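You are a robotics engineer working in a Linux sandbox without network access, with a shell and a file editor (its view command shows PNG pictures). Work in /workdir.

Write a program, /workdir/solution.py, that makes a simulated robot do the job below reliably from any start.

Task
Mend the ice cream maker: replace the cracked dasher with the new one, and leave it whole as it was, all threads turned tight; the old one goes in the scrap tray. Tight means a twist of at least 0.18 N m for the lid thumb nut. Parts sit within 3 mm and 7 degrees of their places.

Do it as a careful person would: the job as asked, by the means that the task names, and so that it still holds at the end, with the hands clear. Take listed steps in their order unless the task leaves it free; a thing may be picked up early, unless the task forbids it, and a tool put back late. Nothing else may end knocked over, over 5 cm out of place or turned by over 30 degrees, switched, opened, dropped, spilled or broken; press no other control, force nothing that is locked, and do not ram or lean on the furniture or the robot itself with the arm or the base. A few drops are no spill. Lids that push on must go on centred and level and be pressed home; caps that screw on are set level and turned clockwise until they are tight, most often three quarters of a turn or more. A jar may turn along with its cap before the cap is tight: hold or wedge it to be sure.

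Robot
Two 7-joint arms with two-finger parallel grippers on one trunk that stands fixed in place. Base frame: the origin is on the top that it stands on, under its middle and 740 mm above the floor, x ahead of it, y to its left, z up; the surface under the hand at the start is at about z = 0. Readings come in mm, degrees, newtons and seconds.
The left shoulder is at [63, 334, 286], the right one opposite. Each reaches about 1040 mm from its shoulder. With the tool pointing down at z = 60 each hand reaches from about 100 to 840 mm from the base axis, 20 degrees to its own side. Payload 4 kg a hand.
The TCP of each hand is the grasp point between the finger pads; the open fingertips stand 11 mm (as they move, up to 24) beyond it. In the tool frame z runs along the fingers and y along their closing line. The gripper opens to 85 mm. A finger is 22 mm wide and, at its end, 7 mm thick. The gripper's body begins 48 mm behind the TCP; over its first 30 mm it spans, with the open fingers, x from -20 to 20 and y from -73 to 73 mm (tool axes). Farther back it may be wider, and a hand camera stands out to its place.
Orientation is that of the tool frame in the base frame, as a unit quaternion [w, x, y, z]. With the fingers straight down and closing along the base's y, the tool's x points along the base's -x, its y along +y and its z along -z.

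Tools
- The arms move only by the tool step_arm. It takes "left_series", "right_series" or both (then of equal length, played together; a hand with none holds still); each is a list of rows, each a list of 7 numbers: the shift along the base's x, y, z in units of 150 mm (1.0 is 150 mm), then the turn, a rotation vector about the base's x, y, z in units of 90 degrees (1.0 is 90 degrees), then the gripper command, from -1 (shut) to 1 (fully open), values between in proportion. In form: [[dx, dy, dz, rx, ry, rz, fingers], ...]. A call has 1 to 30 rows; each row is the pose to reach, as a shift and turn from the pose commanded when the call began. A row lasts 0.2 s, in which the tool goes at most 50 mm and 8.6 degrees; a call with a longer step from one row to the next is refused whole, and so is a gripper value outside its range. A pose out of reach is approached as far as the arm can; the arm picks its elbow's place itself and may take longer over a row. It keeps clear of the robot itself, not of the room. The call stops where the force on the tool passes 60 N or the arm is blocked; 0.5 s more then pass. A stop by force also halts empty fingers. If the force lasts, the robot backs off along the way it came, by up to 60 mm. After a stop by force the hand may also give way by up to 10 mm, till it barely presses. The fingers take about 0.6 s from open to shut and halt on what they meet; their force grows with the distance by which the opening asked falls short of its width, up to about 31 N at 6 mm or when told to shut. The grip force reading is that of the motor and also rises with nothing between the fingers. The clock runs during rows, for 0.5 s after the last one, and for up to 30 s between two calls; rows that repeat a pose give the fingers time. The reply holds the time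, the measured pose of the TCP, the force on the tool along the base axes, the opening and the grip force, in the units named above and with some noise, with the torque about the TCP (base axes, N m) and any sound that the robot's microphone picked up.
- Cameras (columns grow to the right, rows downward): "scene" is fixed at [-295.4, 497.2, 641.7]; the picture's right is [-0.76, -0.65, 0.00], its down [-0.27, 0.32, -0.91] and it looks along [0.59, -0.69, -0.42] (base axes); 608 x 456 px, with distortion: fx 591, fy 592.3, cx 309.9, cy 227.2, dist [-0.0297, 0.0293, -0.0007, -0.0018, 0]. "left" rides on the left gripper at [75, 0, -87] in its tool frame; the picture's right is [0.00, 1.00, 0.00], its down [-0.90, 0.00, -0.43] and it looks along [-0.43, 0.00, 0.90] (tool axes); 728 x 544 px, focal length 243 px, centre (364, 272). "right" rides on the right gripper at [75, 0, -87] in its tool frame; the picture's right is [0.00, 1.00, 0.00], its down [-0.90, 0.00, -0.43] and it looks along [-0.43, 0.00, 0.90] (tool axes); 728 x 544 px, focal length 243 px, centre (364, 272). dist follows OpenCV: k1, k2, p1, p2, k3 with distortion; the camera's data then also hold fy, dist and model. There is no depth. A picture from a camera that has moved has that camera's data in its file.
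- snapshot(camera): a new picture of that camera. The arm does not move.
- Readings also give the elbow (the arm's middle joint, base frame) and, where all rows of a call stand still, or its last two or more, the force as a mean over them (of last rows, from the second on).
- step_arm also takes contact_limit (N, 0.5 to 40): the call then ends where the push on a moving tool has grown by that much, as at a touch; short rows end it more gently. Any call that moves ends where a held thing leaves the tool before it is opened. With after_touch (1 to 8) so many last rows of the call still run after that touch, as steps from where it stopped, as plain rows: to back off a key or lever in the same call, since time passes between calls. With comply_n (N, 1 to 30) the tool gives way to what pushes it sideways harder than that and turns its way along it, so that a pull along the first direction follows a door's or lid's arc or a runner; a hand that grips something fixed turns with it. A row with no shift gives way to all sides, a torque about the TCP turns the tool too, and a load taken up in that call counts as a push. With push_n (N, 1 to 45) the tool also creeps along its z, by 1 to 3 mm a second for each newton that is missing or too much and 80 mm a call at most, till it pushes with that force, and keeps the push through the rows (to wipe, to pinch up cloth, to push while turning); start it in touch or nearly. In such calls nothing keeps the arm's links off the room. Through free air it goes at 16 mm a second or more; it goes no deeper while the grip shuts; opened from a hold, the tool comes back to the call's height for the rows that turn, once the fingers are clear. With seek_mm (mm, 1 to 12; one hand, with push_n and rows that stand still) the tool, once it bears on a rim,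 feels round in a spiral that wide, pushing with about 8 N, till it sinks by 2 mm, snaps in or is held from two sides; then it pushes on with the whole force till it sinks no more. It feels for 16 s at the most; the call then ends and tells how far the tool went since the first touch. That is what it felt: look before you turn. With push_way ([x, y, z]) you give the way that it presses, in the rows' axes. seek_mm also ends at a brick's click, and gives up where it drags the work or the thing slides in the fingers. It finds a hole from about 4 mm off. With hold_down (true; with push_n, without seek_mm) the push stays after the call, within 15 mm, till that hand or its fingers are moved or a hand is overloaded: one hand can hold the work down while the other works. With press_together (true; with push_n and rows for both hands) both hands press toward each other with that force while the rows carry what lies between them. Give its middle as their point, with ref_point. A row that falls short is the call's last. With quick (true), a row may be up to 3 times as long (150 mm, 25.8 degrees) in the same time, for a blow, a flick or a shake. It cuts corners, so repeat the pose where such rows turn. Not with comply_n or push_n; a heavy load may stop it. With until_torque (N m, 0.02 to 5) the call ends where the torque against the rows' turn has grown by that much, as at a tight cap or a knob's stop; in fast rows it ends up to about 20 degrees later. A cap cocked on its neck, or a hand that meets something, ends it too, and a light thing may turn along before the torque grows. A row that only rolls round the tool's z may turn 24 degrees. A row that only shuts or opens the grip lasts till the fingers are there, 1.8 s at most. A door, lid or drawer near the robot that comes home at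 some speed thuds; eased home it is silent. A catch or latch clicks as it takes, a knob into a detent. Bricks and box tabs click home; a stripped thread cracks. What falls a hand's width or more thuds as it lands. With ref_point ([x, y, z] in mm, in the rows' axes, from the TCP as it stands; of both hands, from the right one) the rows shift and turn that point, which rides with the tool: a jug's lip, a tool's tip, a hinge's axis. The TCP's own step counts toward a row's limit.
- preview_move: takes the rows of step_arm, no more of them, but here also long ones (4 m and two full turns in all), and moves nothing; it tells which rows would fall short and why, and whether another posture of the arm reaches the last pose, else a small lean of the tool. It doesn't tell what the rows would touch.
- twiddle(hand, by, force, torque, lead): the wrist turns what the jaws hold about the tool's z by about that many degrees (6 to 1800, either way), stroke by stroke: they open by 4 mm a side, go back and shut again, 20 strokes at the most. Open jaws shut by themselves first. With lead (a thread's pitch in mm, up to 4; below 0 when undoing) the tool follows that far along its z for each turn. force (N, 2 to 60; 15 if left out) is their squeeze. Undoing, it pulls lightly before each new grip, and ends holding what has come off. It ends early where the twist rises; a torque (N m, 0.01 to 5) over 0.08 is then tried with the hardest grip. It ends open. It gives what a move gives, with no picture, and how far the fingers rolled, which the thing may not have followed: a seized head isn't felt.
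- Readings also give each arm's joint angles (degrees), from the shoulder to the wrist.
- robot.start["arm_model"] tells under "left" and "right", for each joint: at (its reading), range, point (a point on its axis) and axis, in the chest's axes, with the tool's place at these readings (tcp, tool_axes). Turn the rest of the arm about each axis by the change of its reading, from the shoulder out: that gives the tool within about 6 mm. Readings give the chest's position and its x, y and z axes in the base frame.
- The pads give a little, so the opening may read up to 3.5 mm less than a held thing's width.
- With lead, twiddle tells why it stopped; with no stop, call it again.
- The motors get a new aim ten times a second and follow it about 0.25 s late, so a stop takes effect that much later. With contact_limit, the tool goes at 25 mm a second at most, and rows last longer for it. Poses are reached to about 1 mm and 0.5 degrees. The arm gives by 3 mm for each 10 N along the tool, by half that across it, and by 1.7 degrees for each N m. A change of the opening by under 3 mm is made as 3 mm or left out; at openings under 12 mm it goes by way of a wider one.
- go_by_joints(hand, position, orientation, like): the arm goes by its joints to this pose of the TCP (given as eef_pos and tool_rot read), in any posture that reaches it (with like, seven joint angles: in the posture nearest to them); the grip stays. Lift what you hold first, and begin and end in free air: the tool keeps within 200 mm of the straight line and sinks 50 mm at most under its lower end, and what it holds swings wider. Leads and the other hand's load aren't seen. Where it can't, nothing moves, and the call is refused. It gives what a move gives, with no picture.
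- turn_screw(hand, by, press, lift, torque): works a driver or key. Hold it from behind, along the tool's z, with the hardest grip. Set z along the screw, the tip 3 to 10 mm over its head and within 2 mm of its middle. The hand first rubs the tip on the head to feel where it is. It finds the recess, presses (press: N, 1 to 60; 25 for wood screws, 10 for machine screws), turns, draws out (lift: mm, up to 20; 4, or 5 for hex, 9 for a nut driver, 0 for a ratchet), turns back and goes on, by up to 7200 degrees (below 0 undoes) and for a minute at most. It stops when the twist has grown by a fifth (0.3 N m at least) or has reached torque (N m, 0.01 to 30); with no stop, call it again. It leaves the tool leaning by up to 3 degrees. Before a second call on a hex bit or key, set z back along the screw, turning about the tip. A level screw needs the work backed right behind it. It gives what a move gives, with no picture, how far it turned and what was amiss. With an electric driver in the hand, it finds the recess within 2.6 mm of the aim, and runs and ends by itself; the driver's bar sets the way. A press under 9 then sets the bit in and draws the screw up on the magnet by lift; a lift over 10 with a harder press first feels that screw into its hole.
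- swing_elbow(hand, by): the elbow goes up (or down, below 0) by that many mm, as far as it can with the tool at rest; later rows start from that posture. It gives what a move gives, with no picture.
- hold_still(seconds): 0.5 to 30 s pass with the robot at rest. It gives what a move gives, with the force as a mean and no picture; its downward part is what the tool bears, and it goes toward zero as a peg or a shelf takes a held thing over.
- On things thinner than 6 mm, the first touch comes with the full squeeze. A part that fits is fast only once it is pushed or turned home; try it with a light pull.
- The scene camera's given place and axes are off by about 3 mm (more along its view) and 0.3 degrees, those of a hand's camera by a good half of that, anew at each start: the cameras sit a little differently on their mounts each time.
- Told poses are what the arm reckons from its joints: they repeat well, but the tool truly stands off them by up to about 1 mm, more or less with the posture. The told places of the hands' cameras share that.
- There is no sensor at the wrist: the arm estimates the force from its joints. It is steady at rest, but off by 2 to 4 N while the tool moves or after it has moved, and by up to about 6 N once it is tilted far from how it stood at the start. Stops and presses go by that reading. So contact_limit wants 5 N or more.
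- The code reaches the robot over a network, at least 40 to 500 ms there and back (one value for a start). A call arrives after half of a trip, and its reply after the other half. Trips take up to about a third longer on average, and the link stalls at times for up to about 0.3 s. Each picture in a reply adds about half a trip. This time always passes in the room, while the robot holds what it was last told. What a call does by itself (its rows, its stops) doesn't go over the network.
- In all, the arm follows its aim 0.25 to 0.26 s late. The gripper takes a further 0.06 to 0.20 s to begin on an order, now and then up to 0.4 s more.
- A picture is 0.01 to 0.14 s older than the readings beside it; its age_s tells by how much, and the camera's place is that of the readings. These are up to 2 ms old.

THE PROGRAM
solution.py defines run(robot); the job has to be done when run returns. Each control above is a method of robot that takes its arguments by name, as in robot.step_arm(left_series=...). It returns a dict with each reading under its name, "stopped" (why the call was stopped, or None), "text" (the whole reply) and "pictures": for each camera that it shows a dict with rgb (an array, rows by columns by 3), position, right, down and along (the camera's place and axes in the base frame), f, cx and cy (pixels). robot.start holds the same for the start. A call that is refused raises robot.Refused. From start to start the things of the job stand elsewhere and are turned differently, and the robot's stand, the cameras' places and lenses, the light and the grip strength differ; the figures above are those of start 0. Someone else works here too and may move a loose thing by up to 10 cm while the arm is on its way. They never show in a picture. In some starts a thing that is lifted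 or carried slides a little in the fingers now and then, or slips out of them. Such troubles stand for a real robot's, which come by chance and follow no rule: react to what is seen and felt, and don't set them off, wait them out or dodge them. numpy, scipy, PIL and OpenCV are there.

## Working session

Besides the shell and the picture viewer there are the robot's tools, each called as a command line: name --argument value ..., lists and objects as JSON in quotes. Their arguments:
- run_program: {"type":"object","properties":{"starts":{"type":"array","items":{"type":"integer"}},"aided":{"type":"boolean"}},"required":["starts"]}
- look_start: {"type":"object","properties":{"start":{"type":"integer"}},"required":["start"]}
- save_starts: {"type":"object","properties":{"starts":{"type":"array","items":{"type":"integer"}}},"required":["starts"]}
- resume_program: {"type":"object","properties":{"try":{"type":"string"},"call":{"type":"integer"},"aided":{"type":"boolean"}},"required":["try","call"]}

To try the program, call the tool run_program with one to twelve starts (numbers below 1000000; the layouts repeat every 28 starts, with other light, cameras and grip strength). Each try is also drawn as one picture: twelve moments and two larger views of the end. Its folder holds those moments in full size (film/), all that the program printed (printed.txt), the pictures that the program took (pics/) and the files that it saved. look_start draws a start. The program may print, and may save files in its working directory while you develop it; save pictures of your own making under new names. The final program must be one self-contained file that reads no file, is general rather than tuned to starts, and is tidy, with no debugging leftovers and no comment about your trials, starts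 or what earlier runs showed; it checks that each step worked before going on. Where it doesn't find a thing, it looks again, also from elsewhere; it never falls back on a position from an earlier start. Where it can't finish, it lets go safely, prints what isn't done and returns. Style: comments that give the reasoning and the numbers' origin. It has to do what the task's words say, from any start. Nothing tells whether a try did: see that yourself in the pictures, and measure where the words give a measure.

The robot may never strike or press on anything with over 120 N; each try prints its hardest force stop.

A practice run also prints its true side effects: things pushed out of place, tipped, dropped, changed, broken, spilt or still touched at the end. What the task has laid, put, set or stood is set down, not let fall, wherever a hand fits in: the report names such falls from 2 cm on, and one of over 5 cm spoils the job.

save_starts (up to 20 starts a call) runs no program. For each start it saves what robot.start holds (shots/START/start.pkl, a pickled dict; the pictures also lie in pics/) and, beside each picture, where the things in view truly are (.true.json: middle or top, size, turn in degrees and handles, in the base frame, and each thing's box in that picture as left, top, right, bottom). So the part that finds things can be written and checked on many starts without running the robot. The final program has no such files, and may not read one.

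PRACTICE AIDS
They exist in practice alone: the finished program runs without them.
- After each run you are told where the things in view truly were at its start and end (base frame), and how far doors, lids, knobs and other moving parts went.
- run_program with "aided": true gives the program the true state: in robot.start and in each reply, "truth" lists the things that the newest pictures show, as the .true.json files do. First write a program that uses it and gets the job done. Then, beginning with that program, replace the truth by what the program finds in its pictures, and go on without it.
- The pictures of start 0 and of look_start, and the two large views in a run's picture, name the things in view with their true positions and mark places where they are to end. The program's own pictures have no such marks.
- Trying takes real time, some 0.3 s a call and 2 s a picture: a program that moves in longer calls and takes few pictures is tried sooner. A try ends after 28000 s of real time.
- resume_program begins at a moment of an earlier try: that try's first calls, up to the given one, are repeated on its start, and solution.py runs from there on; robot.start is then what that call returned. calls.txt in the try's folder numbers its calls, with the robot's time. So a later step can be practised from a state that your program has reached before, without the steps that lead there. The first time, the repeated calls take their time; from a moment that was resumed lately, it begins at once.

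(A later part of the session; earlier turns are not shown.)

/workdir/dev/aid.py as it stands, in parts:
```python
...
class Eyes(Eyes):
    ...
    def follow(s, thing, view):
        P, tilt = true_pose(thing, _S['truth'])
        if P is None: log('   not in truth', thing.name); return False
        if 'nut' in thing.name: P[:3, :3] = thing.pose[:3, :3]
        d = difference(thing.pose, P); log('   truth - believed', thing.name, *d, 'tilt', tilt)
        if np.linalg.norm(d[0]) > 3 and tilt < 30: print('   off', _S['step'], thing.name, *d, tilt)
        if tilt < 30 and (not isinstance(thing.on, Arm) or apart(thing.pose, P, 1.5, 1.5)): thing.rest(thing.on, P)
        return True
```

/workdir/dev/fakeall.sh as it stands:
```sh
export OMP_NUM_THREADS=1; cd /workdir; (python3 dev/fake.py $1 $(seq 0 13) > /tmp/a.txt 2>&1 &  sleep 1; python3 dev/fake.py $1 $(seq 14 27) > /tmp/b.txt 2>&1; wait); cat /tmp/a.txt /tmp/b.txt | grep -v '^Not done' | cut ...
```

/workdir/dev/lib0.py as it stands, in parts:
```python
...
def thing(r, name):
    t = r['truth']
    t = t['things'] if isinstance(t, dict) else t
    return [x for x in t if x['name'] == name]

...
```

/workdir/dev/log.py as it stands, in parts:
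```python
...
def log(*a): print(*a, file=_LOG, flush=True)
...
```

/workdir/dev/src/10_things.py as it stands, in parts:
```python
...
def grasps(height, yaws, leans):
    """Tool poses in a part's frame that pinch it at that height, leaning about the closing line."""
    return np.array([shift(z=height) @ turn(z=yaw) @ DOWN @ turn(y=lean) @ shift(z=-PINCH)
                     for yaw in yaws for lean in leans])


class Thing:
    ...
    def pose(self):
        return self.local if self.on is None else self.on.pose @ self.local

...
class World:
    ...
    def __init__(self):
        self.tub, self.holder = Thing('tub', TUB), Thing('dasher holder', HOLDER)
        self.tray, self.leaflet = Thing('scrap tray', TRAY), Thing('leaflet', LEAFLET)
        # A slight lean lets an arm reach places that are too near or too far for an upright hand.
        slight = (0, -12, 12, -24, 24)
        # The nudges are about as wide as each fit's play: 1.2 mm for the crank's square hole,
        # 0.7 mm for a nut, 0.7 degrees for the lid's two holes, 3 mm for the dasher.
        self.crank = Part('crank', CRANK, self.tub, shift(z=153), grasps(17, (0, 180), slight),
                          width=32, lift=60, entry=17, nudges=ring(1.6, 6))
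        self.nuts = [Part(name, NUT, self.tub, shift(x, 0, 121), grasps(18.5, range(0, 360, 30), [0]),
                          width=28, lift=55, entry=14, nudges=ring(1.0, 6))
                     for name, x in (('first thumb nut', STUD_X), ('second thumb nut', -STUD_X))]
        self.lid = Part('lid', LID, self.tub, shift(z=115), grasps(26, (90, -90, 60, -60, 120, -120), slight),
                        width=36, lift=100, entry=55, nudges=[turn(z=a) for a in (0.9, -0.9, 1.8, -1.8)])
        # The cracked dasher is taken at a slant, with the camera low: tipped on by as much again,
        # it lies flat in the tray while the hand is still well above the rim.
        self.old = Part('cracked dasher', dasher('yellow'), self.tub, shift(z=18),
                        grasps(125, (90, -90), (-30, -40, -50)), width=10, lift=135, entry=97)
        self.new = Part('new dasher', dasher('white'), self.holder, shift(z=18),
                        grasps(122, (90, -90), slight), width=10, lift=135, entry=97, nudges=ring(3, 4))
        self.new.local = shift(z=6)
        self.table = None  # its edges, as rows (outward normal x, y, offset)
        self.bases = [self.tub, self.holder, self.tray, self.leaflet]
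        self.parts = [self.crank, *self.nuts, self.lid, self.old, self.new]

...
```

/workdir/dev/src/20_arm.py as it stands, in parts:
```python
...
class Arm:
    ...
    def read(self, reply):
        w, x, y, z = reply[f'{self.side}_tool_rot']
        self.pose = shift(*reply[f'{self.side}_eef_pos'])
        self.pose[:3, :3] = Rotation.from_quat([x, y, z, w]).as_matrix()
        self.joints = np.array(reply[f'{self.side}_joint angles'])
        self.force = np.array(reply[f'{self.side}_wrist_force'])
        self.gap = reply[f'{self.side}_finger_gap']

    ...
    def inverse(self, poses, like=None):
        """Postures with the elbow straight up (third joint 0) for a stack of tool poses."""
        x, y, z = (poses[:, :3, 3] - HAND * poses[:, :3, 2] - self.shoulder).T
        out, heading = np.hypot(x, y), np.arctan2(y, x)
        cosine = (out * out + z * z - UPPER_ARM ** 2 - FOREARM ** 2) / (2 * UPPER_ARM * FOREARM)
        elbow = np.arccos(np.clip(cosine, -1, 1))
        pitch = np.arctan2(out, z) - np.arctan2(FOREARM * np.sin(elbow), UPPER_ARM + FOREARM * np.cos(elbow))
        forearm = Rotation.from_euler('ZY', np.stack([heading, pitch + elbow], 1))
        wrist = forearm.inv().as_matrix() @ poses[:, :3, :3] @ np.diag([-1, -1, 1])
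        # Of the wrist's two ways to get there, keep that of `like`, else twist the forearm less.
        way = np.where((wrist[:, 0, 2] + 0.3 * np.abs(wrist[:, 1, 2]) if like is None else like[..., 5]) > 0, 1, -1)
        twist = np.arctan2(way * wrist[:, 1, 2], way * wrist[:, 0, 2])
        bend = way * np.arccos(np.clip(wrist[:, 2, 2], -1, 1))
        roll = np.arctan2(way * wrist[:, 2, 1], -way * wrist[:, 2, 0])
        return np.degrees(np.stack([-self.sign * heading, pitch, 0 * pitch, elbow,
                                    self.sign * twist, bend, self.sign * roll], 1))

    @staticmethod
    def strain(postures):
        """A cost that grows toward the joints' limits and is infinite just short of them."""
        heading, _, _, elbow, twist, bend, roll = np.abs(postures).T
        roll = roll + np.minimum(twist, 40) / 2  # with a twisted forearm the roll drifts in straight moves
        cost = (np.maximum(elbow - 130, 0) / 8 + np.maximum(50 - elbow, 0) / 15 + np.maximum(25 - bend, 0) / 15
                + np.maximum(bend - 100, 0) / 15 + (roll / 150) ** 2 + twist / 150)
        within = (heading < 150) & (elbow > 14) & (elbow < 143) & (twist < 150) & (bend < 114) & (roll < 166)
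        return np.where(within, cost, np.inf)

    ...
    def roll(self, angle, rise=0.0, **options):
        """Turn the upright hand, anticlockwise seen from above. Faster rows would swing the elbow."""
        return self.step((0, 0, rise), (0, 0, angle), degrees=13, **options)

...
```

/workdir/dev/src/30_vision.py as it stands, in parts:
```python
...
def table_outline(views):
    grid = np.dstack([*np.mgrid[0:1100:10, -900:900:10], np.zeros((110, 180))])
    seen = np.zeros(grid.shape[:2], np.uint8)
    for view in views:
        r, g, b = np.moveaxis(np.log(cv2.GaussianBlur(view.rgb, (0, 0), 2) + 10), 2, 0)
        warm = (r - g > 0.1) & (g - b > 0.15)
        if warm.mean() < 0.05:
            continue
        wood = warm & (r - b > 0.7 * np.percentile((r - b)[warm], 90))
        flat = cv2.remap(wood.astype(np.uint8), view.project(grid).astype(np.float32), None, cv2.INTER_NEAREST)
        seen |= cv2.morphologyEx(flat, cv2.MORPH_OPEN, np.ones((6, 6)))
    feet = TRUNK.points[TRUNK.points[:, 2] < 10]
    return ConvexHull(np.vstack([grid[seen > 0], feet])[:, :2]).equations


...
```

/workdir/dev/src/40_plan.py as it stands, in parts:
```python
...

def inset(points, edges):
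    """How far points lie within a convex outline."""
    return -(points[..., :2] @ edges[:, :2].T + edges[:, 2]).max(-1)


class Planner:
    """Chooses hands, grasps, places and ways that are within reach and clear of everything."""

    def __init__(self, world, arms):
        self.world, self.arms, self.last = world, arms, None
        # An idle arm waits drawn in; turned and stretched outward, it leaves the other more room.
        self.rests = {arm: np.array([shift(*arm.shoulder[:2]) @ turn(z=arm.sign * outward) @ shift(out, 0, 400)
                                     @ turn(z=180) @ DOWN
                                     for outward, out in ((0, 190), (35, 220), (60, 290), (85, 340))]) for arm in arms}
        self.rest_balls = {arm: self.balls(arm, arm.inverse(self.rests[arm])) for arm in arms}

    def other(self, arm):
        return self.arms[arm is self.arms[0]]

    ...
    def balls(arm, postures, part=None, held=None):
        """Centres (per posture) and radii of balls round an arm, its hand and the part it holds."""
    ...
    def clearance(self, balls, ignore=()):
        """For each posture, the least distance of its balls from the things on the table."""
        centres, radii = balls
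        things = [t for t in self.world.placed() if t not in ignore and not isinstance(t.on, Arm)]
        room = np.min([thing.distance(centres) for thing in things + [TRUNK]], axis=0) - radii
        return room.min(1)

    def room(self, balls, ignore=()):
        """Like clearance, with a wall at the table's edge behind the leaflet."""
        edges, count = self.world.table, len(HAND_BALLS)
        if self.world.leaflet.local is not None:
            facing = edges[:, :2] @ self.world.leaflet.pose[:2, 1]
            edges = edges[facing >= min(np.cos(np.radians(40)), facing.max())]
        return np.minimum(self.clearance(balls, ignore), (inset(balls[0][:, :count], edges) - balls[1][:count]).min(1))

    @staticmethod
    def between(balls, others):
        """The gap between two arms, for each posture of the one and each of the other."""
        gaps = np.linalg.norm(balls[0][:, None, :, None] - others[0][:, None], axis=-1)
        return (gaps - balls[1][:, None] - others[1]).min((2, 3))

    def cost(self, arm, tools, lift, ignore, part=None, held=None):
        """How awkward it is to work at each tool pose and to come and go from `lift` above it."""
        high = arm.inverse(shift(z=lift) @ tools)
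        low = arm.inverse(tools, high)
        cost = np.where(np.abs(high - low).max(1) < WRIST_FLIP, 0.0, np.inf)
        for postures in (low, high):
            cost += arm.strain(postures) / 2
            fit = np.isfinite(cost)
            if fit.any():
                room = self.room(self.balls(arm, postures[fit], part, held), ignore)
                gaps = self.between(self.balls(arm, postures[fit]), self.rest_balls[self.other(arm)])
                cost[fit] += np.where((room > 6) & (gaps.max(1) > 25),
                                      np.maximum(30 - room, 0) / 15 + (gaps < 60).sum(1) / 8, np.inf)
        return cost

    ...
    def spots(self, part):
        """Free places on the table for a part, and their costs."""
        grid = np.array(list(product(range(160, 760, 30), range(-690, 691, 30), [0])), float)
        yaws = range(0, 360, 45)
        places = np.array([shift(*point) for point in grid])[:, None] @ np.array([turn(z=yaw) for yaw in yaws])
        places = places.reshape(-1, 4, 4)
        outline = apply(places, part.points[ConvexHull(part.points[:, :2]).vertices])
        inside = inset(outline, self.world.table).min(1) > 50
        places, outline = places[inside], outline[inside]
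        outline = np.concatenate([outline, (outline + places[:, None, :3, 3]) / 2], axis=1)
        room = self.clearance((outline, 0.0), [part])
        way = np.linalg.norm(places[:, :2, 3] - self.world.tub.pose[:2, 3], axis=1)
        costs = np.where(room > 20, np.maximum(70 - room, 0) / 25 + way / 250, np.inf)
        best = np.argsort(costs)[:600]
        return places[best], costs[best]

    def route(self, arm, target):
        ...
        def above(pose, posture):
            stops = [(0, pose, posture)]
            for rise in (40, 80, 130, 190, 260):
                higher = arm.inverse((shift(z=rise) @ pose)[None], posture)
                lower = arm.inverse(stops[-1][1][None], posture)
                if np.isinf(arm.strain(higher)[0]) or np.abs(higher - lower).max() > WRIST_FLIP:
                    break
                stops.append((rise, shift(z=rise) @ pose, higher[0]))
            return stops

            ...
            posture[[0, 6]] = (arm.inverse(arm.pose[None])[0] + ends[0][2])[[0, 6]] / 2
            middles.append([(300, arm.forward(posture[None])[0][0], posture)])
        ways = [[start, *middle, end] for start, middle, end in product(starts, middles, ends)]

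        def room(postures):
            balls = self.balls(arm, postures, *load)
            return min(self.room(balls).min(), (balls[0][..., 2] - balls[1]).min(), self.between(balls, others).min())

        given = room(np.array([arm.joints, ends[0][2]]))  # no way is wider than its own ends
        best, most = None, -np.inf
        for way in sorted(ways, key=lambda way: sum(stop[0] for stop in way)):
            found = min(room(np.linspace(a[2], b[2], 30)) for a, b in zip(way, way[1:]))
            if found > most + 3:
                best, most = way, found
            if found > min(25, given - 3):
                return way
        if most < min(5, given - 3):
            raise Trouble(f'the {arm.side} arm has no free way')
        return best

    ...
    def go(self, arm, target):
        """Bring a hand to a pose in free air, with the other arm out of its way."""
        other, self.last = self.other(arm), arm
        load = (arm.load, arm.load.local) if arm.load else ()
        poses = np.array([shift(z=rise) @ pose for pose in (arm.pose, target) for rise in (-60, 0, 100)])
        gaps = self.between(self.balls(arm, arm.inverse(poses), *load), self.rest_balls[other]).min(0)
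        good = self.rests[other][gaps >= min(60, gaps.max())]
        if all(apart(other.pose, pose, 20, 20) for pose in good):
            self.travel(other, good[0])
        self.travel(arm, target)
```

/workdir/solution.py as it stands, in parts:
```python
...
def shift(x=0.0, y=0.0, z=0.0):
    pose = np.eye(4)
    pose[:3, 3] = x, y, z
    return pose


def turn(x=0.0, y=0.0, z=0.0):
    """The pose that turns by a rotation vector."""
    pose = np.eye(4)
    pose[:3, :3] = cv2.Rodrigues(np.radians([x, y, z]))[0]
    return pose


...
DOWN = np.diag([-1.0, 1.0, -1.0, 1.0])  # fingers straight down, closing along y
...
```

View /workdir/dev/m1.png

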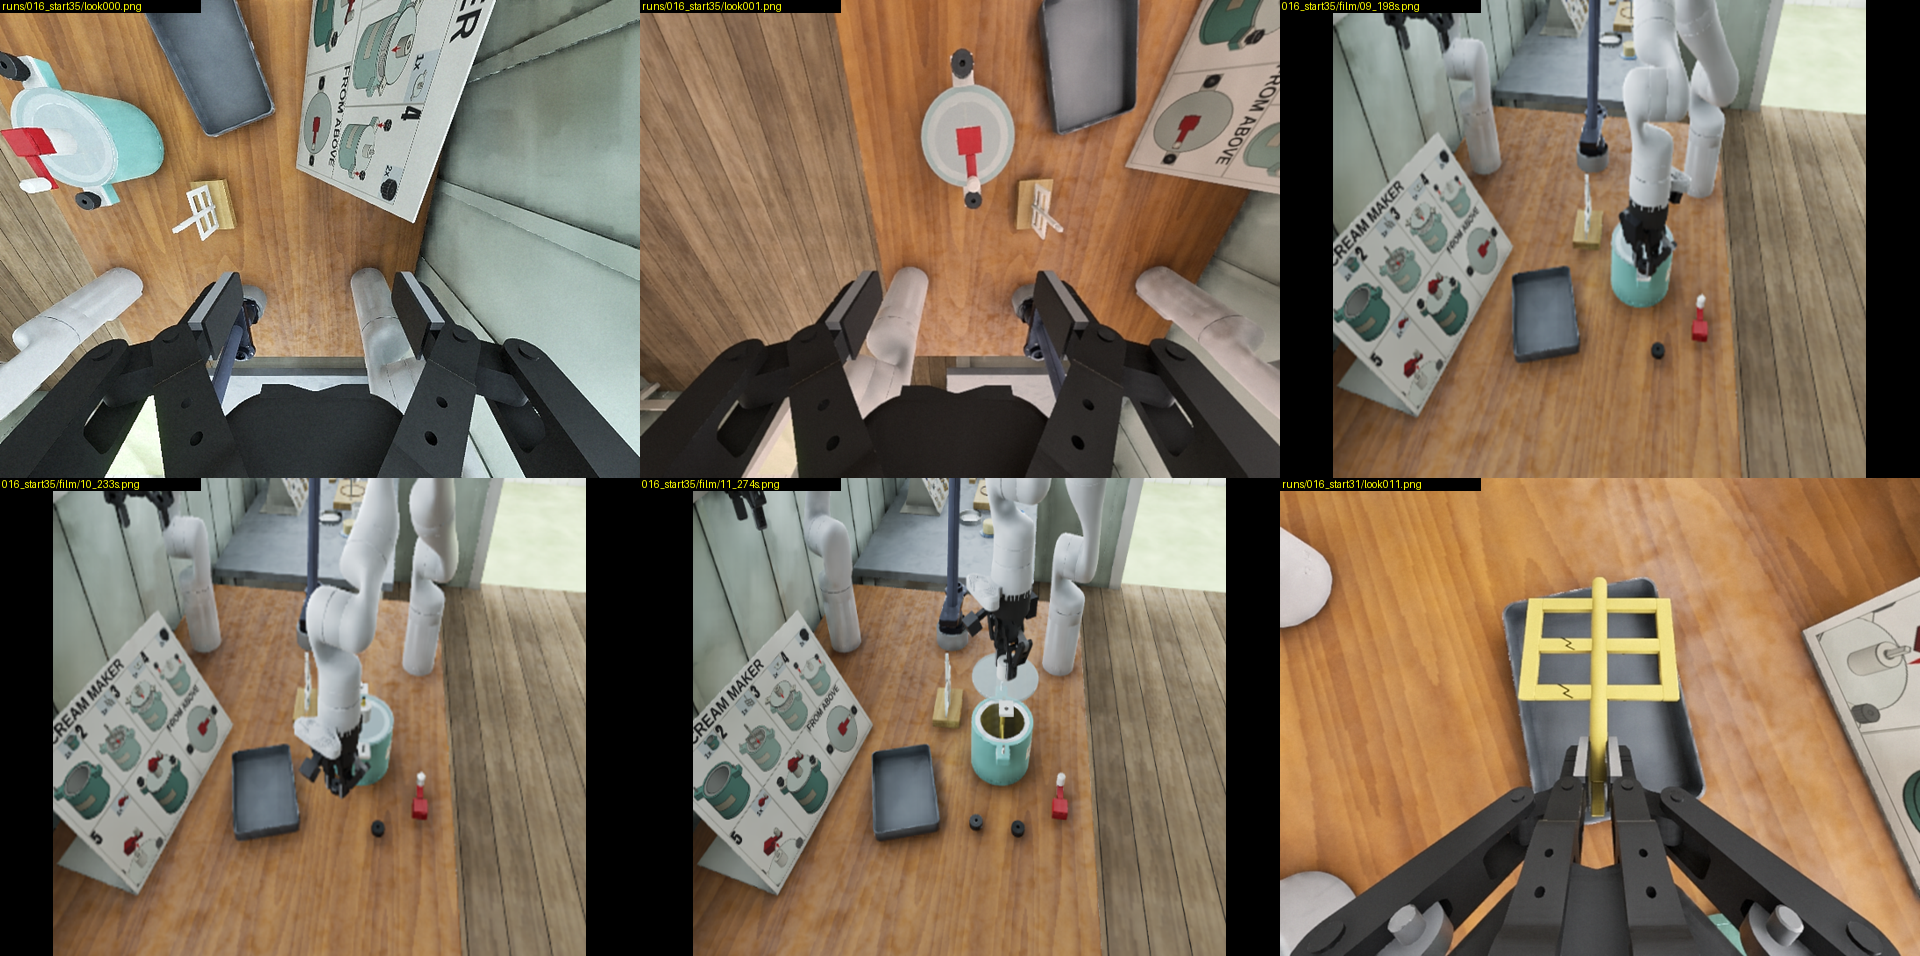

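```bash
cd /workdir; python3 - <<'E'
p='dev/src/20_arm.py'
s=open(p).read()
a=s.index("        # Of the wrist's two ways"); b=s.index("        twist = np.arctan2")
s=s[:a]+'''        # Of the wrist's two ways to get there, take the one whose forearm twist is nearer to `like`.
        near = 0.0 if like is None else np.radians(self.sign * like[..., 4])
        way = np.where(np.cos(near) * wrist[:, 0, 2] + np.sin(near) * wrist[:, 1, 2] > 0, 1, -1)
'''+s[b:]
open(p,'w').write(s)
p='dev/src/40_plan.py'
s=open(p).read()
a=s.index("    def room(self"); b=s.index("    @staticmethod\n    def between")
s=s[:a]+'''    def room(self, balls, ignore=()):
        """Like clearance, with a wall along the table's long edge behind the leaflet."""
        room = self.clearance(balls, ignore)
        if self.world.leaflet.local is None:
            return room
        corners = self.world.table
        sides = np.roll(corners, -1, axis=0) - corners
        wall = np.argmax(-sides @ self.world.leaflet.pose[:2, 0])
        return np.minimum(room, (insets(balls[0], corners)[..., wall] - balls[1]).min(1))

    def rests(self, arm):
        """Where an idle arm may wait, and its balls there; further outward it leaves the other more room."""
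        poses = np.array([shift(*arm.shoulder[:2]) @ turn(z=arm.sign * outward) @ shift(out, 0, 400) @ turn(z=180) @ DOWN
                          for outward, out in ((0, 190), (0, 300), (35, 220), (60, 290), (85, 340))])
        centres, radii = self.balls(arm, arm.inverse(poses))
        room = self.room((centres, radii), self.world.parts)
        free = room >= min(40, room[:2].min())
        return poses[free], (centres[free], radii)

'''+s[b:]
a=s.index("        # An idle arm waits"); b=s.index("\n    def other")
s=s[:a]+s[b:]
s=s.replace("self.rest_balls[self.other(arm)]","others").replace("        for postures in (low, high):","        others = self.rests(self.other(arm))[1]\n        for postures in (low, high):")
s=s.replace("        gaps = self.between(self.balls(arm, arm.inverse(poses), *load), self.rest_balls[other]).min(0)\n        good = self.rests[other][","        rests, others = self.rests(other)\n        gaps = self.between(self.balls(arm, arm.inverse(poses), *load), others).min(0)\n        good = rests[")
a=s.index("def inset("); b=s.index("class Planner")
s=s[:a]+'''def insets(points, corners):
    """How far points lie within each side of a convex outline whose corners run anticlockwise."""
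    sides = np.roll(corners, -1, axis=0) - corners
    inward = sides[:, ::-1] * [-1, 1] / np.linalg.norm(sides, axis=1)[:, None]
    return points[..., :2] @ inward.T - (corners * inward).sum(1)


'''+s[b:]
s=s.replace("inset(outline, self.world.table).min(1)","insets(outline, self.world.table).min((1, 2))")
s=s.replace("""        given = room(np.array([arm.joints, ends[0][2]]))  # no way is wider than its own ends
""","""        here, there = room(arm.joints[None]), room(ends[0][2][None])
        given = min(here, there)  # no way is wider than its own ends
""").replace("if most < min(5, given - 3):","if there < 0 or most < min(5, given - 3):")
s=s.replace("""                higher = arm.inverse((shift(z=rise) @ pose)[None], posture)
                lower = arm.inverse(stops[-1][1][None], posture)
""","""                lower = arm.inverse(stops[-1][1][None], stops[-1][2])
                higher = arm.inverse((shift(z=rise) @ pose)[None], lower)
""")
open(p,'w').write(s)
p='dev/src/30_vision.py'
s=open(p).read()
s=s.replace("    return ConvexHull(np.vstack([grid[seen > 0], feet])[:, :2]).equations","    points = np.vstack([grid[seen > 0], feet])[:, :2]\n    return points[ConvexHull(points).vertices]")
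open(p,'w').write(s)
s=open('dev/aid.py').read()
s=s.replace("log('   not in truth', thing.name); return False","log('   not in truth', thing.name); return True")
open('dev/aid.py','w').write(s)
E
sed -i 's/# its edges, as rows (outward normal x, y, offset)/# the corners of its outline/' dev/src/10_things.py
bash dev/fakeall.sh | grep -v '^[0-9]* sim [45].*\[\]$'; cat dev/src/[0-9]*.py dev/log.py dev/aid.py > solution.py
```

```text
11 sim 214 cpu 4 R0 R0 R0 R0 
    FAIL lay the cracked dasher in the scrap tray: neither hand can take the cracked dasher and bring it to its place [(array([ 369., -401.]), -73), (array([ 106., -487.]), -106), (array([ 337., -142.]), 98), (array([ 63
12 sim 225 cpu 4 R0 L0 R0 R0 
    FAIL lay the cracked dasher in the scrap tray: neither hand can take the cracked dasher and bring it to its place [(array([ 283., -307.]), -159), (array([ 144., -518.]), -88), (array([278., -69.]), -97), (array([ 588
17 sim 228 cpu 7 R0 R0 R0 R0 R40 
      from q[ 11.  24.   0.  94. -20.  97. -29.] p[ 318. -170.  286.] other 386 (at [360. 330. 400.]) room 34{} 
      to q[ 33.  39.   0. 114.  70. -24. -40.] p[475.  79.  95.] other 251 (at [360. 330. 400.]) room 29{} 
    FAIL lay the cracked dasher in the scrap tray: the right arm has no free way [(array([ 312., -168.]), -112), (array([ 399., -411.]), -88), (array([495., 130.]), -87), (array([ 590., -267.]), -80)] []
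22 sim 250 cpu 6 R0 L0 L0 L0 R40 
      from q[ 16.   7.   0. 118. -31.  83. -41.] p[ 198. -125.  286.] other 355 (at [250. 330. 400.]) room 34{} 
      to q[ 37.  36.   0. 124.  80. -33. -31.] p[339.  87.  96.] other 237 (at [250. 330. 400.]) room 30{} 
    FAIL lay the cracked dasher in the scrap tray: the right arm has no free way [(array([ 193., -121.]), -126), (array([ 205., -397.]), -125), (array([338., 141.]), -100), (array([ 476., -254.]), -92)] []
25 sim 227 cpu 5 R0 R0 L0 L0 
    FAIL lay the cracked dasher in the scrap tray: neither hand can take the cracked dasher and bring it to its place [(array([ 228., -197.]), -15), (array([ 211., -415.]), -76), (array([241.,  42.]), -101), (array([ 482
```

```bash
cd /workdir; python3 - <<'E'
p='dev/src/10_things.py'
s=open(p).read()
s=s.replace("grasps(125, (90, -90), (-30, -40, -50))","grasps(125, (90, -90), (-30, -40, -50, -60, 50, 60))").replace("at a slant, with the camera low: tipped","at a slant: tipped")
open(p,'w').write(s)
E
bash dev/fakeall.sh; for r in r1 r2; do bash dev/fakeall.sh $r | grep -v '^[0-9]* sim [45].*\[\]$'; done
```

```text
0 sim 484 cpu 7 R0 R0 R0 R0 R40 R12 R0 R0 R0 R0 []
1 sim 503 cpu 6 L0 L0 R0 R0 L30 R0 R0 L0 R0 L0 []
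2 sim 489 cpu 7 R0 L0 L0 L0 R50 R12 L0 L0 L0 L0 []
3 sim 491 cpu 7 R0 R0 L0 R0 R50 R12 R0 R0 L0 R0 []
4 sim 485 cpu 5 L0 L0 L0 L0 R50 R0 R0 L0 L0 L0 []
5 sim 486 cpu 8 R0 R0 R0 R0 R50 R0 R0 R0 R0 R0 []
6 sim 510 cpu 8 R0 L0 L0 L0 L60 R12 L0 L0 L0 R0 []
7 sim 487 cpu 7 L0 L0 L0 L0 L60 L0 L0 L0 L0 L0 []
8 sim 480 cpu 7 R0 R0 R0 R0 R40 R0 R0 R0 R0 R0 []
9 sim 490 cpu 7 R0 R0 R0 R0 R60 R12 R0 R0 R0 R0 []
10 sim 476 cpu 6 R0 R0 R0 R12 L50 R0 R12 R0 R0 R0 []
11 sim 214 cpu 3 R0 R0 R0 R0 
    FAIL lay the cracked dasher in the scrap tray: neither hand can take the cracked dasher and bring it to its place [(array([ 369., -401.]), -73), (array([ 106., -487.]), -106), (array([ 337., -142.]), 98), (array([ 63
12 sim 509 cpu 6 R0 L0 R0 R0 R60 R0 R0 L0 R0 R0 []
13 sim 487 cpu 7 R0 L0 R0 R0 R50 R12 R0 L0 R0 R0 []
14 sim 487 cpu 7 R0 R0 R0 R0 R40 R0 R0 R0 R0 R0 []
15 sim 518 cpu 5 R0 L0 L0 R0 R60 R0 R0 L0 L0 R0 []
16 sim 491 cpu 7 R0 R0 R0 R0 R30 R12 R0 R0 R0 R0 []
17 sim 228 cpu 5 R0 R0 R0 R0 R40 
      from q[ 11.  24.   0.  94. -20.  97. -29.] p[ 318. -170.  286.] other 386 (at [360. 330. 400.]) room 34{} 
      to q[ 33.  39.   0. 114.  70. -24. -40.] p[475.  79.  95.] other 251 (at [360. 330. 400.]) room 29{} 
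    FAIL lay the cracked dasher in the scrap tray: the right arm has no free way [(array([ 312., -168.]), -112), (array([ 399., -411.]), -88), (array([495., 130.]), -87), (array([ 590., -267.]), -80)] []
18 sim 512 cpu 6 R0 L0 R0 R0 R60 R0 R0 L0 R0 R0 []
19 sim 480 cpu 6 R0 R0 R0 R0 R40 R0 R0 R0 R0 R0 []
20 sim 487 cpu 7 L0 L0 R0 L0 L50 R0 L0 L0 R0 L0 []
21 sim 482 cpu 7 L0 L0 L0 L0 L50 L0 L0 L0 L0 L0 []
22 sim 250 cpu 8 R0 L0 L0 L0 R40 
      from q[ 16.   7.   0. 118. -31.  83. -41.] p[ 198. -125.  286.] other 355 (at [250. 330. 400.]) room 34{} 
      to q[ 37.  36.   0. 124.  80. -33. -31.] p[339.  87.  96.] other 237 (at [250. 330. 400.]) room 30{} 
    FAIL lay the cracked dasher in the scrap tray: the right arm has no free way [(array([ 193., -121.]), -126), (array([ 205., -397.]), -125), (array([338., 141.]), -100), (array([ 476., -254.]), -92)] []
23 sim 495 cpu 8 R0 L0 L0 L0 R60 R0 L0 L0 L0 R0 []
24 sim 517 cpu 7 R0 L0 L0 L0 R50 R0 L0 L0 L0 R0 []
25 sim 518 cpu 9 R0 R0 L0 L0 L60 R12 L0 R0 L0 R0 []
26 sim 485 cpu 8 R0 R0 R0 R0 R40 R12 R0 R0 R0 R0 []
27 sim 484 cpu 9 R0 R0 R0 R0 R50 R0 R0 R0 R0 R0 []
8 sim 218 cpu 4 R0 R0 R0 R0 
    FAIL lay the cracked dasher in the scrap tray: neither hand can take the cracked dasher and bring it to its place [(array([ 368., -248.]), -85), (array([ 308., -497.]), -44), (array([316.,  13.]), -106), (array([ 646
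9 sim 235 cpu 7 R0 L0 L0 R0 R40 
      from q[ 16.  17.   0. 104. -30.  87. -41.] p[ 277. -108.  286.] other 347 (at [250. 330. 400.]) room 34{} 
      to q[ 41.  42.   0. 107.  83. -24. -51.] p[429. 163.  95.] other 232 (at [250. 330. 400.]) room 29{} 
    FAIL lay the cracked dasher in the scrap tray: the right arm has no free way [(array([ 272., -104.]), -125), (array([ 199., -421.]), -92), (array([439., 217.]), -100), (array([ 604., -135.]), -121)] []
10 sim 224 cpu 6 R0 R0 R0 R0 L60 
      from q[ 76.  26.  -0. 109. -87. -43.  54.] p[ 401. -176.  283.] other 88 (at [ 250. -330.  400.]) room 34{} 
      to q[63. 40.  0. 94.  2. 67.  4.] p[246. -10.  97.] other 103 (at [ 250. -330.  400.]) room 30{} 
    FAIL lay the cracked dasher in the scrap tray: the left arm has no free way [(array([ 408., -179.]), -114), (array([ 459., -516.]), -83), (array([228.,  39.]), -56), (array([641.,  52.]), -62)] []
11 sim 216 cpu 3 R0 R0 R0 R0 
    FAIL lay the cracked dasher in the scrap tray: neither hand can take the cracked dasher and bring it to its place [(array([ 363., -386.]), -87), (array([  97., -525.]), -123), (array([ 314., -149.]), 97), (array([ 66
12 sim 40 cpu 0 R0 
    FAIL take off the first thumb nut: neither hand can take the first thumb nut and bring it to its place [(array([ 309., -342.]), -175), (array([ 181., -498.]), -94), (array([249., -78.]), -103), (array([ 618., -211.])
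22 sim 231 cpu 7 R0 L0 L0 L0 R40 
      from q[ 18.   5.   0. 120. -35.  79. -47.] p[ 198. -103.  286.] other 342 (at [250. 330. 400.]) room 34{} 
      to q[ 36.  36.   0. 124.  72. -31. -29.] p[368.  79.  96.] other 253 (at [250. 330. 400.]) room 30{} 
    FAIL lay the cracked dasher in the scrap tray: the right arm has no free way [(array([193., -98.]), -134), (array([ 227., -395.]), -139), (array([375., 133.]), -108), (array([ 504., -284.]), -83)] []
4 sim 41 cpu 0 L12 
    FAIL take off the first thumb nut: neither hand can take the first thumb nut and bring it to its place [(array([ 193., -261.]), -110), (array([ 388., -356.]), -105), (array([292., 101.]), -101), (array([ 563., -301.]
7 sim 226 cpu 7 L0 L0 L0 L0 L30 
      from q[ 36.  36.   0.  67.  16. 102.  32.] p[448. 145. 287.] other 290 (at [ 250. -330.  400.]) room 34{} 
      to q[ 65.  46.   0. 112. -87. -46.  29.] p[478. -42.  94.] other 191 (at [ 250. -330.  400.]) room 30{} 
    FAIL lay the cracked dasher in the scrap tray: the left arm has no free way [(array([446., 150.]), -159), (array([283.,  52.]), 171), (array([535., -39.]), -178), (array([ 510., -244.]), 178)] []
11 sim 217 cpu 2 R0 R0 R0 R0 
    FAIL lay the cracked dasher in the scrap tray: neither hand can take the cracked dasher and bring it to its place [(array([ 386., -422.]), -90), (array([ 126., -524.]), -98), (array([ 320., -143.]), 114), (array([ 61
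12 sim 40 cpu 0 R0 
    FAIL take off the first thumb nut: neither hand can take the first thumb nut and bring it to its place [(array([ 258., -309.]), -172), (array([ 168., -509.]), -97), (array([316., -81.]), -90), (array([ 607., -224.]),
13 sim 225 cpu 6 L0 R0 R0 R0 R40 
      from q[ 29.  25.   0.  92. -18.  99. -25.] p[ 261. -113.  286.] other 315 (at [250. 330. 400.]) room 34{} 
      to q[ 36.  39.   0. 117.  90. -34. -40.] p[367. 103.  95.] other 236 (at [250. 330. 400.]) room 29{} 
    FAIL lay the cracked dasher in the scrap tray: the right arm has no free way [(array([ 254., -112.]), -89), (array([ 208., -371.]), -51), (array([364., 157.]), -98), (array([ 608., -160.]), -97)] []
18 sim 38 cpu 0 R0 
    FAIL take off the first thumb nut: neither hand can take the first thumb nut and bring it to its place [(array([ 254., -284.]), -128), (array([ 367., -493.]), -54), (array([348., 170.]), -55), (array([ 628., -282.]),
24 sim 40 cpu 0 R0 
    FAIL take off the first thumb nut: neither hand can take the first thumb nut and bring it to its place [(array([ 197., -196.]), -131), (array([ 312., -428.]), -104), (array([330., 133.]), -114), (array([ 542., -154.]
```

```bash
cd /workdir && ls && ls dev dev/src runs 2>/dev/null; wc -l dev/src/*.py dev/*.py; cat dev/src/00_head.py dev/src/10_things.py
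```

```text
dev
pics
runs
shots
solution.py
start0
dev:
aid.py
cal.py
cal2.py
cal3.py
crop.py
fake.py
fakeall.sh
geo.py
kin.py
lay.py
lib0.py
log.py
m1.png
m2.png
mont.py
plotlay.py
src
t1.py
t2.py
t3.py
t4.py
t5.py
t6.py
t7.py
t8.py
t9.py

dev/src:
00_head.py
10_things.py
20_arm.py
30_vision.py
40_plan.py
50_job.py
60_run.py

runs:
003_start0
004_start19
005_start19
006_start19
007_start19
008_start19
009_start19
010_start19
011_start19
012_start19
013_start19
014_start0
014_start19
015_start28
016_start31
016_start35
   73 dev/src/00_head.py
  142 dev/src/10_things.py
  147 dev/src/20_arm.py
   48 dev/src/30_vision.py
  220 dev/src/40_plan.py
  214 dev/src/50_job.py
   38 dev/src/60_run.py
   29 dev/aid.py
   43 dev/cal.py
   38 dev/cal2.py
   15 dev/cal3.py
   16 dev/crop.py
   87 dev/fake.py
   43 dev/geo.py
   34 dev/kin.py
   17 dev/lay.py
   67 dev/lib0.py
   51 dev/log.py
   15 dev/mont.py
   21 dev/plotlay.py
   24 dev/t1.py
   27 dev/t2.py
   26 dev/t3.py
   39 dev/t4.py
   12 dev/t5.py
   21 dev/t6.py
   15 dev/t7.py
   26 dev/t8.py
   10 dev/t9.py
 1558 total
"""Mend the ice cream maker: replace the cracked dasher with the new one.

The order is the leaflet's, backwards and then forwards: crank, thumb nuts and lid come off and
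wait on the table, the cracked dasher is laid in the scrap tray, the new one is stood in the can,
and lid, nuts and crank go back on.

Every thing is a model of a few boxes and cylinders. The models serve to find the things in the
pictures, to fit their outlines for an exact place, and to keep the arms clear of them. The hand
looks before each grip and before each setting down, and goes the last stretch by touch. A step
that meets something unexpected raises Trouble and is planned anew from what is seen then.

Units are mm, degrees and newtons; poses are 4 x 4 matrices, in the base frame unless told otherwise.
"""
from itertools import product

import cv2
import numpy as np
from scipy.ndimage import gaussian_filter1d
from scipy.optimize import least_squares
from scipy.spatial import ConvexHull
from scipy.spatial.transform import Rotation


class Trouble(Exception):
    """A step did not go as expected; the text says what was seen or felt."""


# ---------------------------------------------------------------------------------------- poses

def shift(x=0.0, y=0.0, z=0.0):
    pose = np.eye(4)
    pose[:3, 3] = x, y, z
    return pose


def turn(x=0.0, y=0.0, z=0.0):
    """The pose that turns by a rotation vector."""
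    pose = np.eye(4)
    pose[:3, :3] = cv2.Rodrigues(np.radians([x, y, z]))[0]
    return pose


def inv(pose):
    return np.linalg.inv(pose)


def apply(pose, points):
    """Points carried along by one pose, or by each of a stack of poses."""
    return points @ np.swapaxes(pose[..., :3, :3], -1, -2) + pose[..., None, :3, 3]


def yaw_of(pose):
    return np.degrees(np.arctan2(pose[1, 0], pose[0, 0]))


def lean_of(tools):
    """How far tool poses lean from pointing straight down."""
    return np.degrees(np.arccos(np.clip(-tools[..., 2, 2], -1, 1)))


def difference(start, end):
    """The shift and the rotation vector, in base axes, that lead from one pose to another."""
    rotation = Rotation.from_matrix(end[:3, :3] @ start[:3, :3].T)
    return end[:3, 3] - start[:3, 3], rotation.as_rotvec(degrees=True)


def apart(one, other, mm, degrees):
    step, rotation = difference(one, other)
    return np.linalg.norm(step) > mm or np.linalg.norm(rotation) > degrees


DOWN = np.diag([-1.0, 1.0, -1.0, 1.0])  # fingers straight down, closing along y


# --------------------------------------------------------------------------------------- things

class Piece:
    """A box or an upright cylinder of one colour, in the frame of the thing it belongs to."""

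    def __init__(self, colour, is_round, half, pose):
        self.colour, self.is_round, self.half, self.pose = colour, is_round, np.array(half), pose

    def distance(self, points):
        """Distance of points (in the piece's own frame) from its surface, negative inside."""
        if self.is_round:
            over = np.stack([np.hypot(points[..., 0], points[..., 1]), np.abs(points[..., 2])], -1)
            over = over - self.half[1:]
        else:
            over = np.abs(points) - self.half
        return np.linalg.norm(np.maximum(over, 0), axis=-1) + np.minimum(over.max(-1), 0)


def box(colour, xs, ys, zs, pose=np.eye(4)):
    low, high = np.array([xs, ys, zs], float).T
    return Piece(colour, False, (high - low) / 2, pose @ shift(*(high + low) / 2))


def cylinder(colour, radius, zs, x=0.0):
    return Piece(colour, True, (radius, radius, (zs[1] - zs[0]) / 2), shift(x, 0, np.mean(zs)))


# The sizes are measured in the hand cameras' pictures. Each origin lies in the underside; x runs
# along the ears of tub and lid, the crank's arm, the dasher's paddle and the long side of the rest.
STUD_X = 88.0
TUB = [cylinder('mint', 70, (0, 115)), box('mint', (-101, 101), (-14, 14), (101, 115)),
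       cylinder(None, 3, (115, 135), STUD_X), cylinder(None, 3, (115, 135), -STUD_X)]
LID = [cylinder('white', 70, (0, 6)), box('white', (-102, 102), (-15, 15), (0, 6)),
       cylinder(None, 18, (6, 38))]
NUT = [cylinder('dark', 14, (9, 21)), cylinder('dark', 9, (0, 9))]
CRANK = [box('red', (-16, 16), (-16, 16), (0, 24)), box('red', (0, 61), (-7, 7), (16, 24)),
         cylinder('white', 8.5, (24, 46), 52)]
HOLDER = [box('pine', (-55, 55), (-35, 35), (0, 21))]
TRAY = [box('dark', (-100, 100), (-70, 70), (0, 30))]
LEAFLET = [box('white', (-210, 210), (0, 297), (-3, 0), shift(y=-96) @ turn(x=63)),
           box('white', (-210, 210), (-96, 96), (0, 3))]


def dasher(colour):
    return [cylinder(colour, 5, (0, 135)), box(colour, (-3.75, 3.75), (-3.75, 3.75), (135, 152)),
            *[box(colour, (x - 4, x + 4), (-2, 2), (17, 87)) for x in (-44, 44)],
            *[box(colour, (-48, 48), (-2, 2), (z - 4, z + 4)) for z in (21, 52, 83)]]


PINCH = 10.0  # the middle of the closed pads' useful length lies this far beyond the TCP


def grasps(height, yaws, leans):
    """Tool poses in a part's frame that pinch it at that height, leaning about the closing line."""
    return np.array([shift(z=height) @ turn(z=yaw) @ DOWN @ turn(y=lean) @ shift(z=-PINCH)
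                     for yaw in yaws for lean in leans])


class Thing:
    """A rigid thing. It rests `on` another thing, in a hand or (None) on the table."""

    def __init__(self, name, pieces, on=None, local=None):
        self.name, self.pieces, self.on, self.local = name, pieces, on, local
        signs = np.array(list(product((-1, 1), repeat=3)))
        corners = np.vstack([apply(p.pose, signs * p.half) for p in pieces])
        self.low, self.high = corners.min(0), corners.max(0)
        axes = [np.linspace(a, b, int((b - a) / 20) + 2) for a, b in zip(self.low, self.high)]
        grid = np.array(list(product(*axes)))
        self.points = grid[self.distance(grid, np.eye(4)) < 8]  # a rough cloud for clearance checks

    @property
    def pose(self):
        return self.local if self.on is None else self.on.pose @ self.local

    @property
    def root(self):
        """The lowest thing of the stack that this one belongs to."""
        return self.on.root if isinstance(self.on, Thing) else self

    def rest(self, on, pose):
        self.on, self.local = on, pose if on is None else inv(on.pose) @ pose

    def distance(self, points, pose=None):
        pose = self.pose if pose is None else pose
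        return np.min([p.distance(apply(inv(pose @ p.pose), points)) for p in self.pieces], axis=0)


class Part(Thing):
    """A thing that is handled.

    seat: its place in the tub's frame; width: the finger gap that holds it; lift: the way up from
    the seat into free air; entry: how high over the seat it can first meet the machine;
    nudges: offsets to feel round with when it does not go in at once.
    """

    def __init__(self, name, pieces, on, seat, grips, width, lift, entry, nudges=()):
        super().__init__(name, pieces, on, seat)
        self.seat, self.grasps, self.width, self.lift, self.entry = seat, grips, width, lift, entry
        self.nudges = [np.eye(4), *nudges]


def ring(radius, count):
    return [shift(radius * np.cos(a), radius * np.sin(a))
            for a in np.linspace(0, 2 * np.pi, count, endpoint=False)]


class World:
    """What is known of the things on the table."""

    def __init__(self):
        self.tub, self.holder = Thing('tub', TUB), Thing('dasher holder', HOLDER)
        self.tray, self.leaflet = Thing('scrap tray', TRAY), Thing('leaflet', LEAFLET)
        # A slight lean lets an arm reach places that are too near or too far for an upright hand.
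        slight = (0, -12, 12, -24, 24)
        # The nudges are about as wide as each fit's play: 1.2 mm for the crank's square hole,
        # 0.7 mm for a nut, 0.7 degrees for the lid's two holes, 3 mm for the dasher.
        self.crank = Part('crank', CRANK, self.tub, shift(z=153), grasps(17, (0, 180), slight),
                          width=32, lift=60, entry=17, nudges=ring(1.6, 6))
        self.nuts = [Part(name, NUT, self.tub, shift(x, 0, 121), grasps(18.5, range(0, 360, 30), [0]),
                          width=28, lift=55, entry=14, nudges=ring(1.0, 6))
                     for name, x in (('first thumb nut', STUD_X), ('second thumb nut', -STUD_X))]
        self.lid = Part('lid', LID, self.tub, shift(z=115), grasps(26, (90, -90, 60, -60, 120, -120), slight),
                        width=36, lift=100, entry=55, nudges=[turn(z=a) for a in (0.9, -0.9, 1.8, -1.8)])
        # The cracked dasher is taken at a slant: tipped on by as much again,
        # it lies flat in the tray while the hand is still well above the rim.
        self.old = Part('cracked dasher', dasher('yellow'), self.tub, shift(z=18),
                        grasps(125, (90, -90), (-30, -40, -50, -60, 50, 60)), width=10, lift=135, entry=97)
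        self.new = Part('new dasher', dasher('white'), self.holder, shift(z=18),
                        grasps(122, (90, -90), slight), width=10, lift=135, entry=97, nudges=ring(3, 4))
        self.new.local = shift(z=6)
        self.table = None  # the corners of its outline
        self.bases = [self.tub, self.holder, self.tray, self.leaflet]
        self.parts = [self.crank, *self.nuts, self.lid, self.old, self.new]

    def placed(self):
        """The things whose places are known."""
        return [thing for thing in self.bases + self.parts if thing.root.local is not None]

    def stack(self, thing):
        return [other for other in self.bases + self.parts if other.root is thing.root]
```

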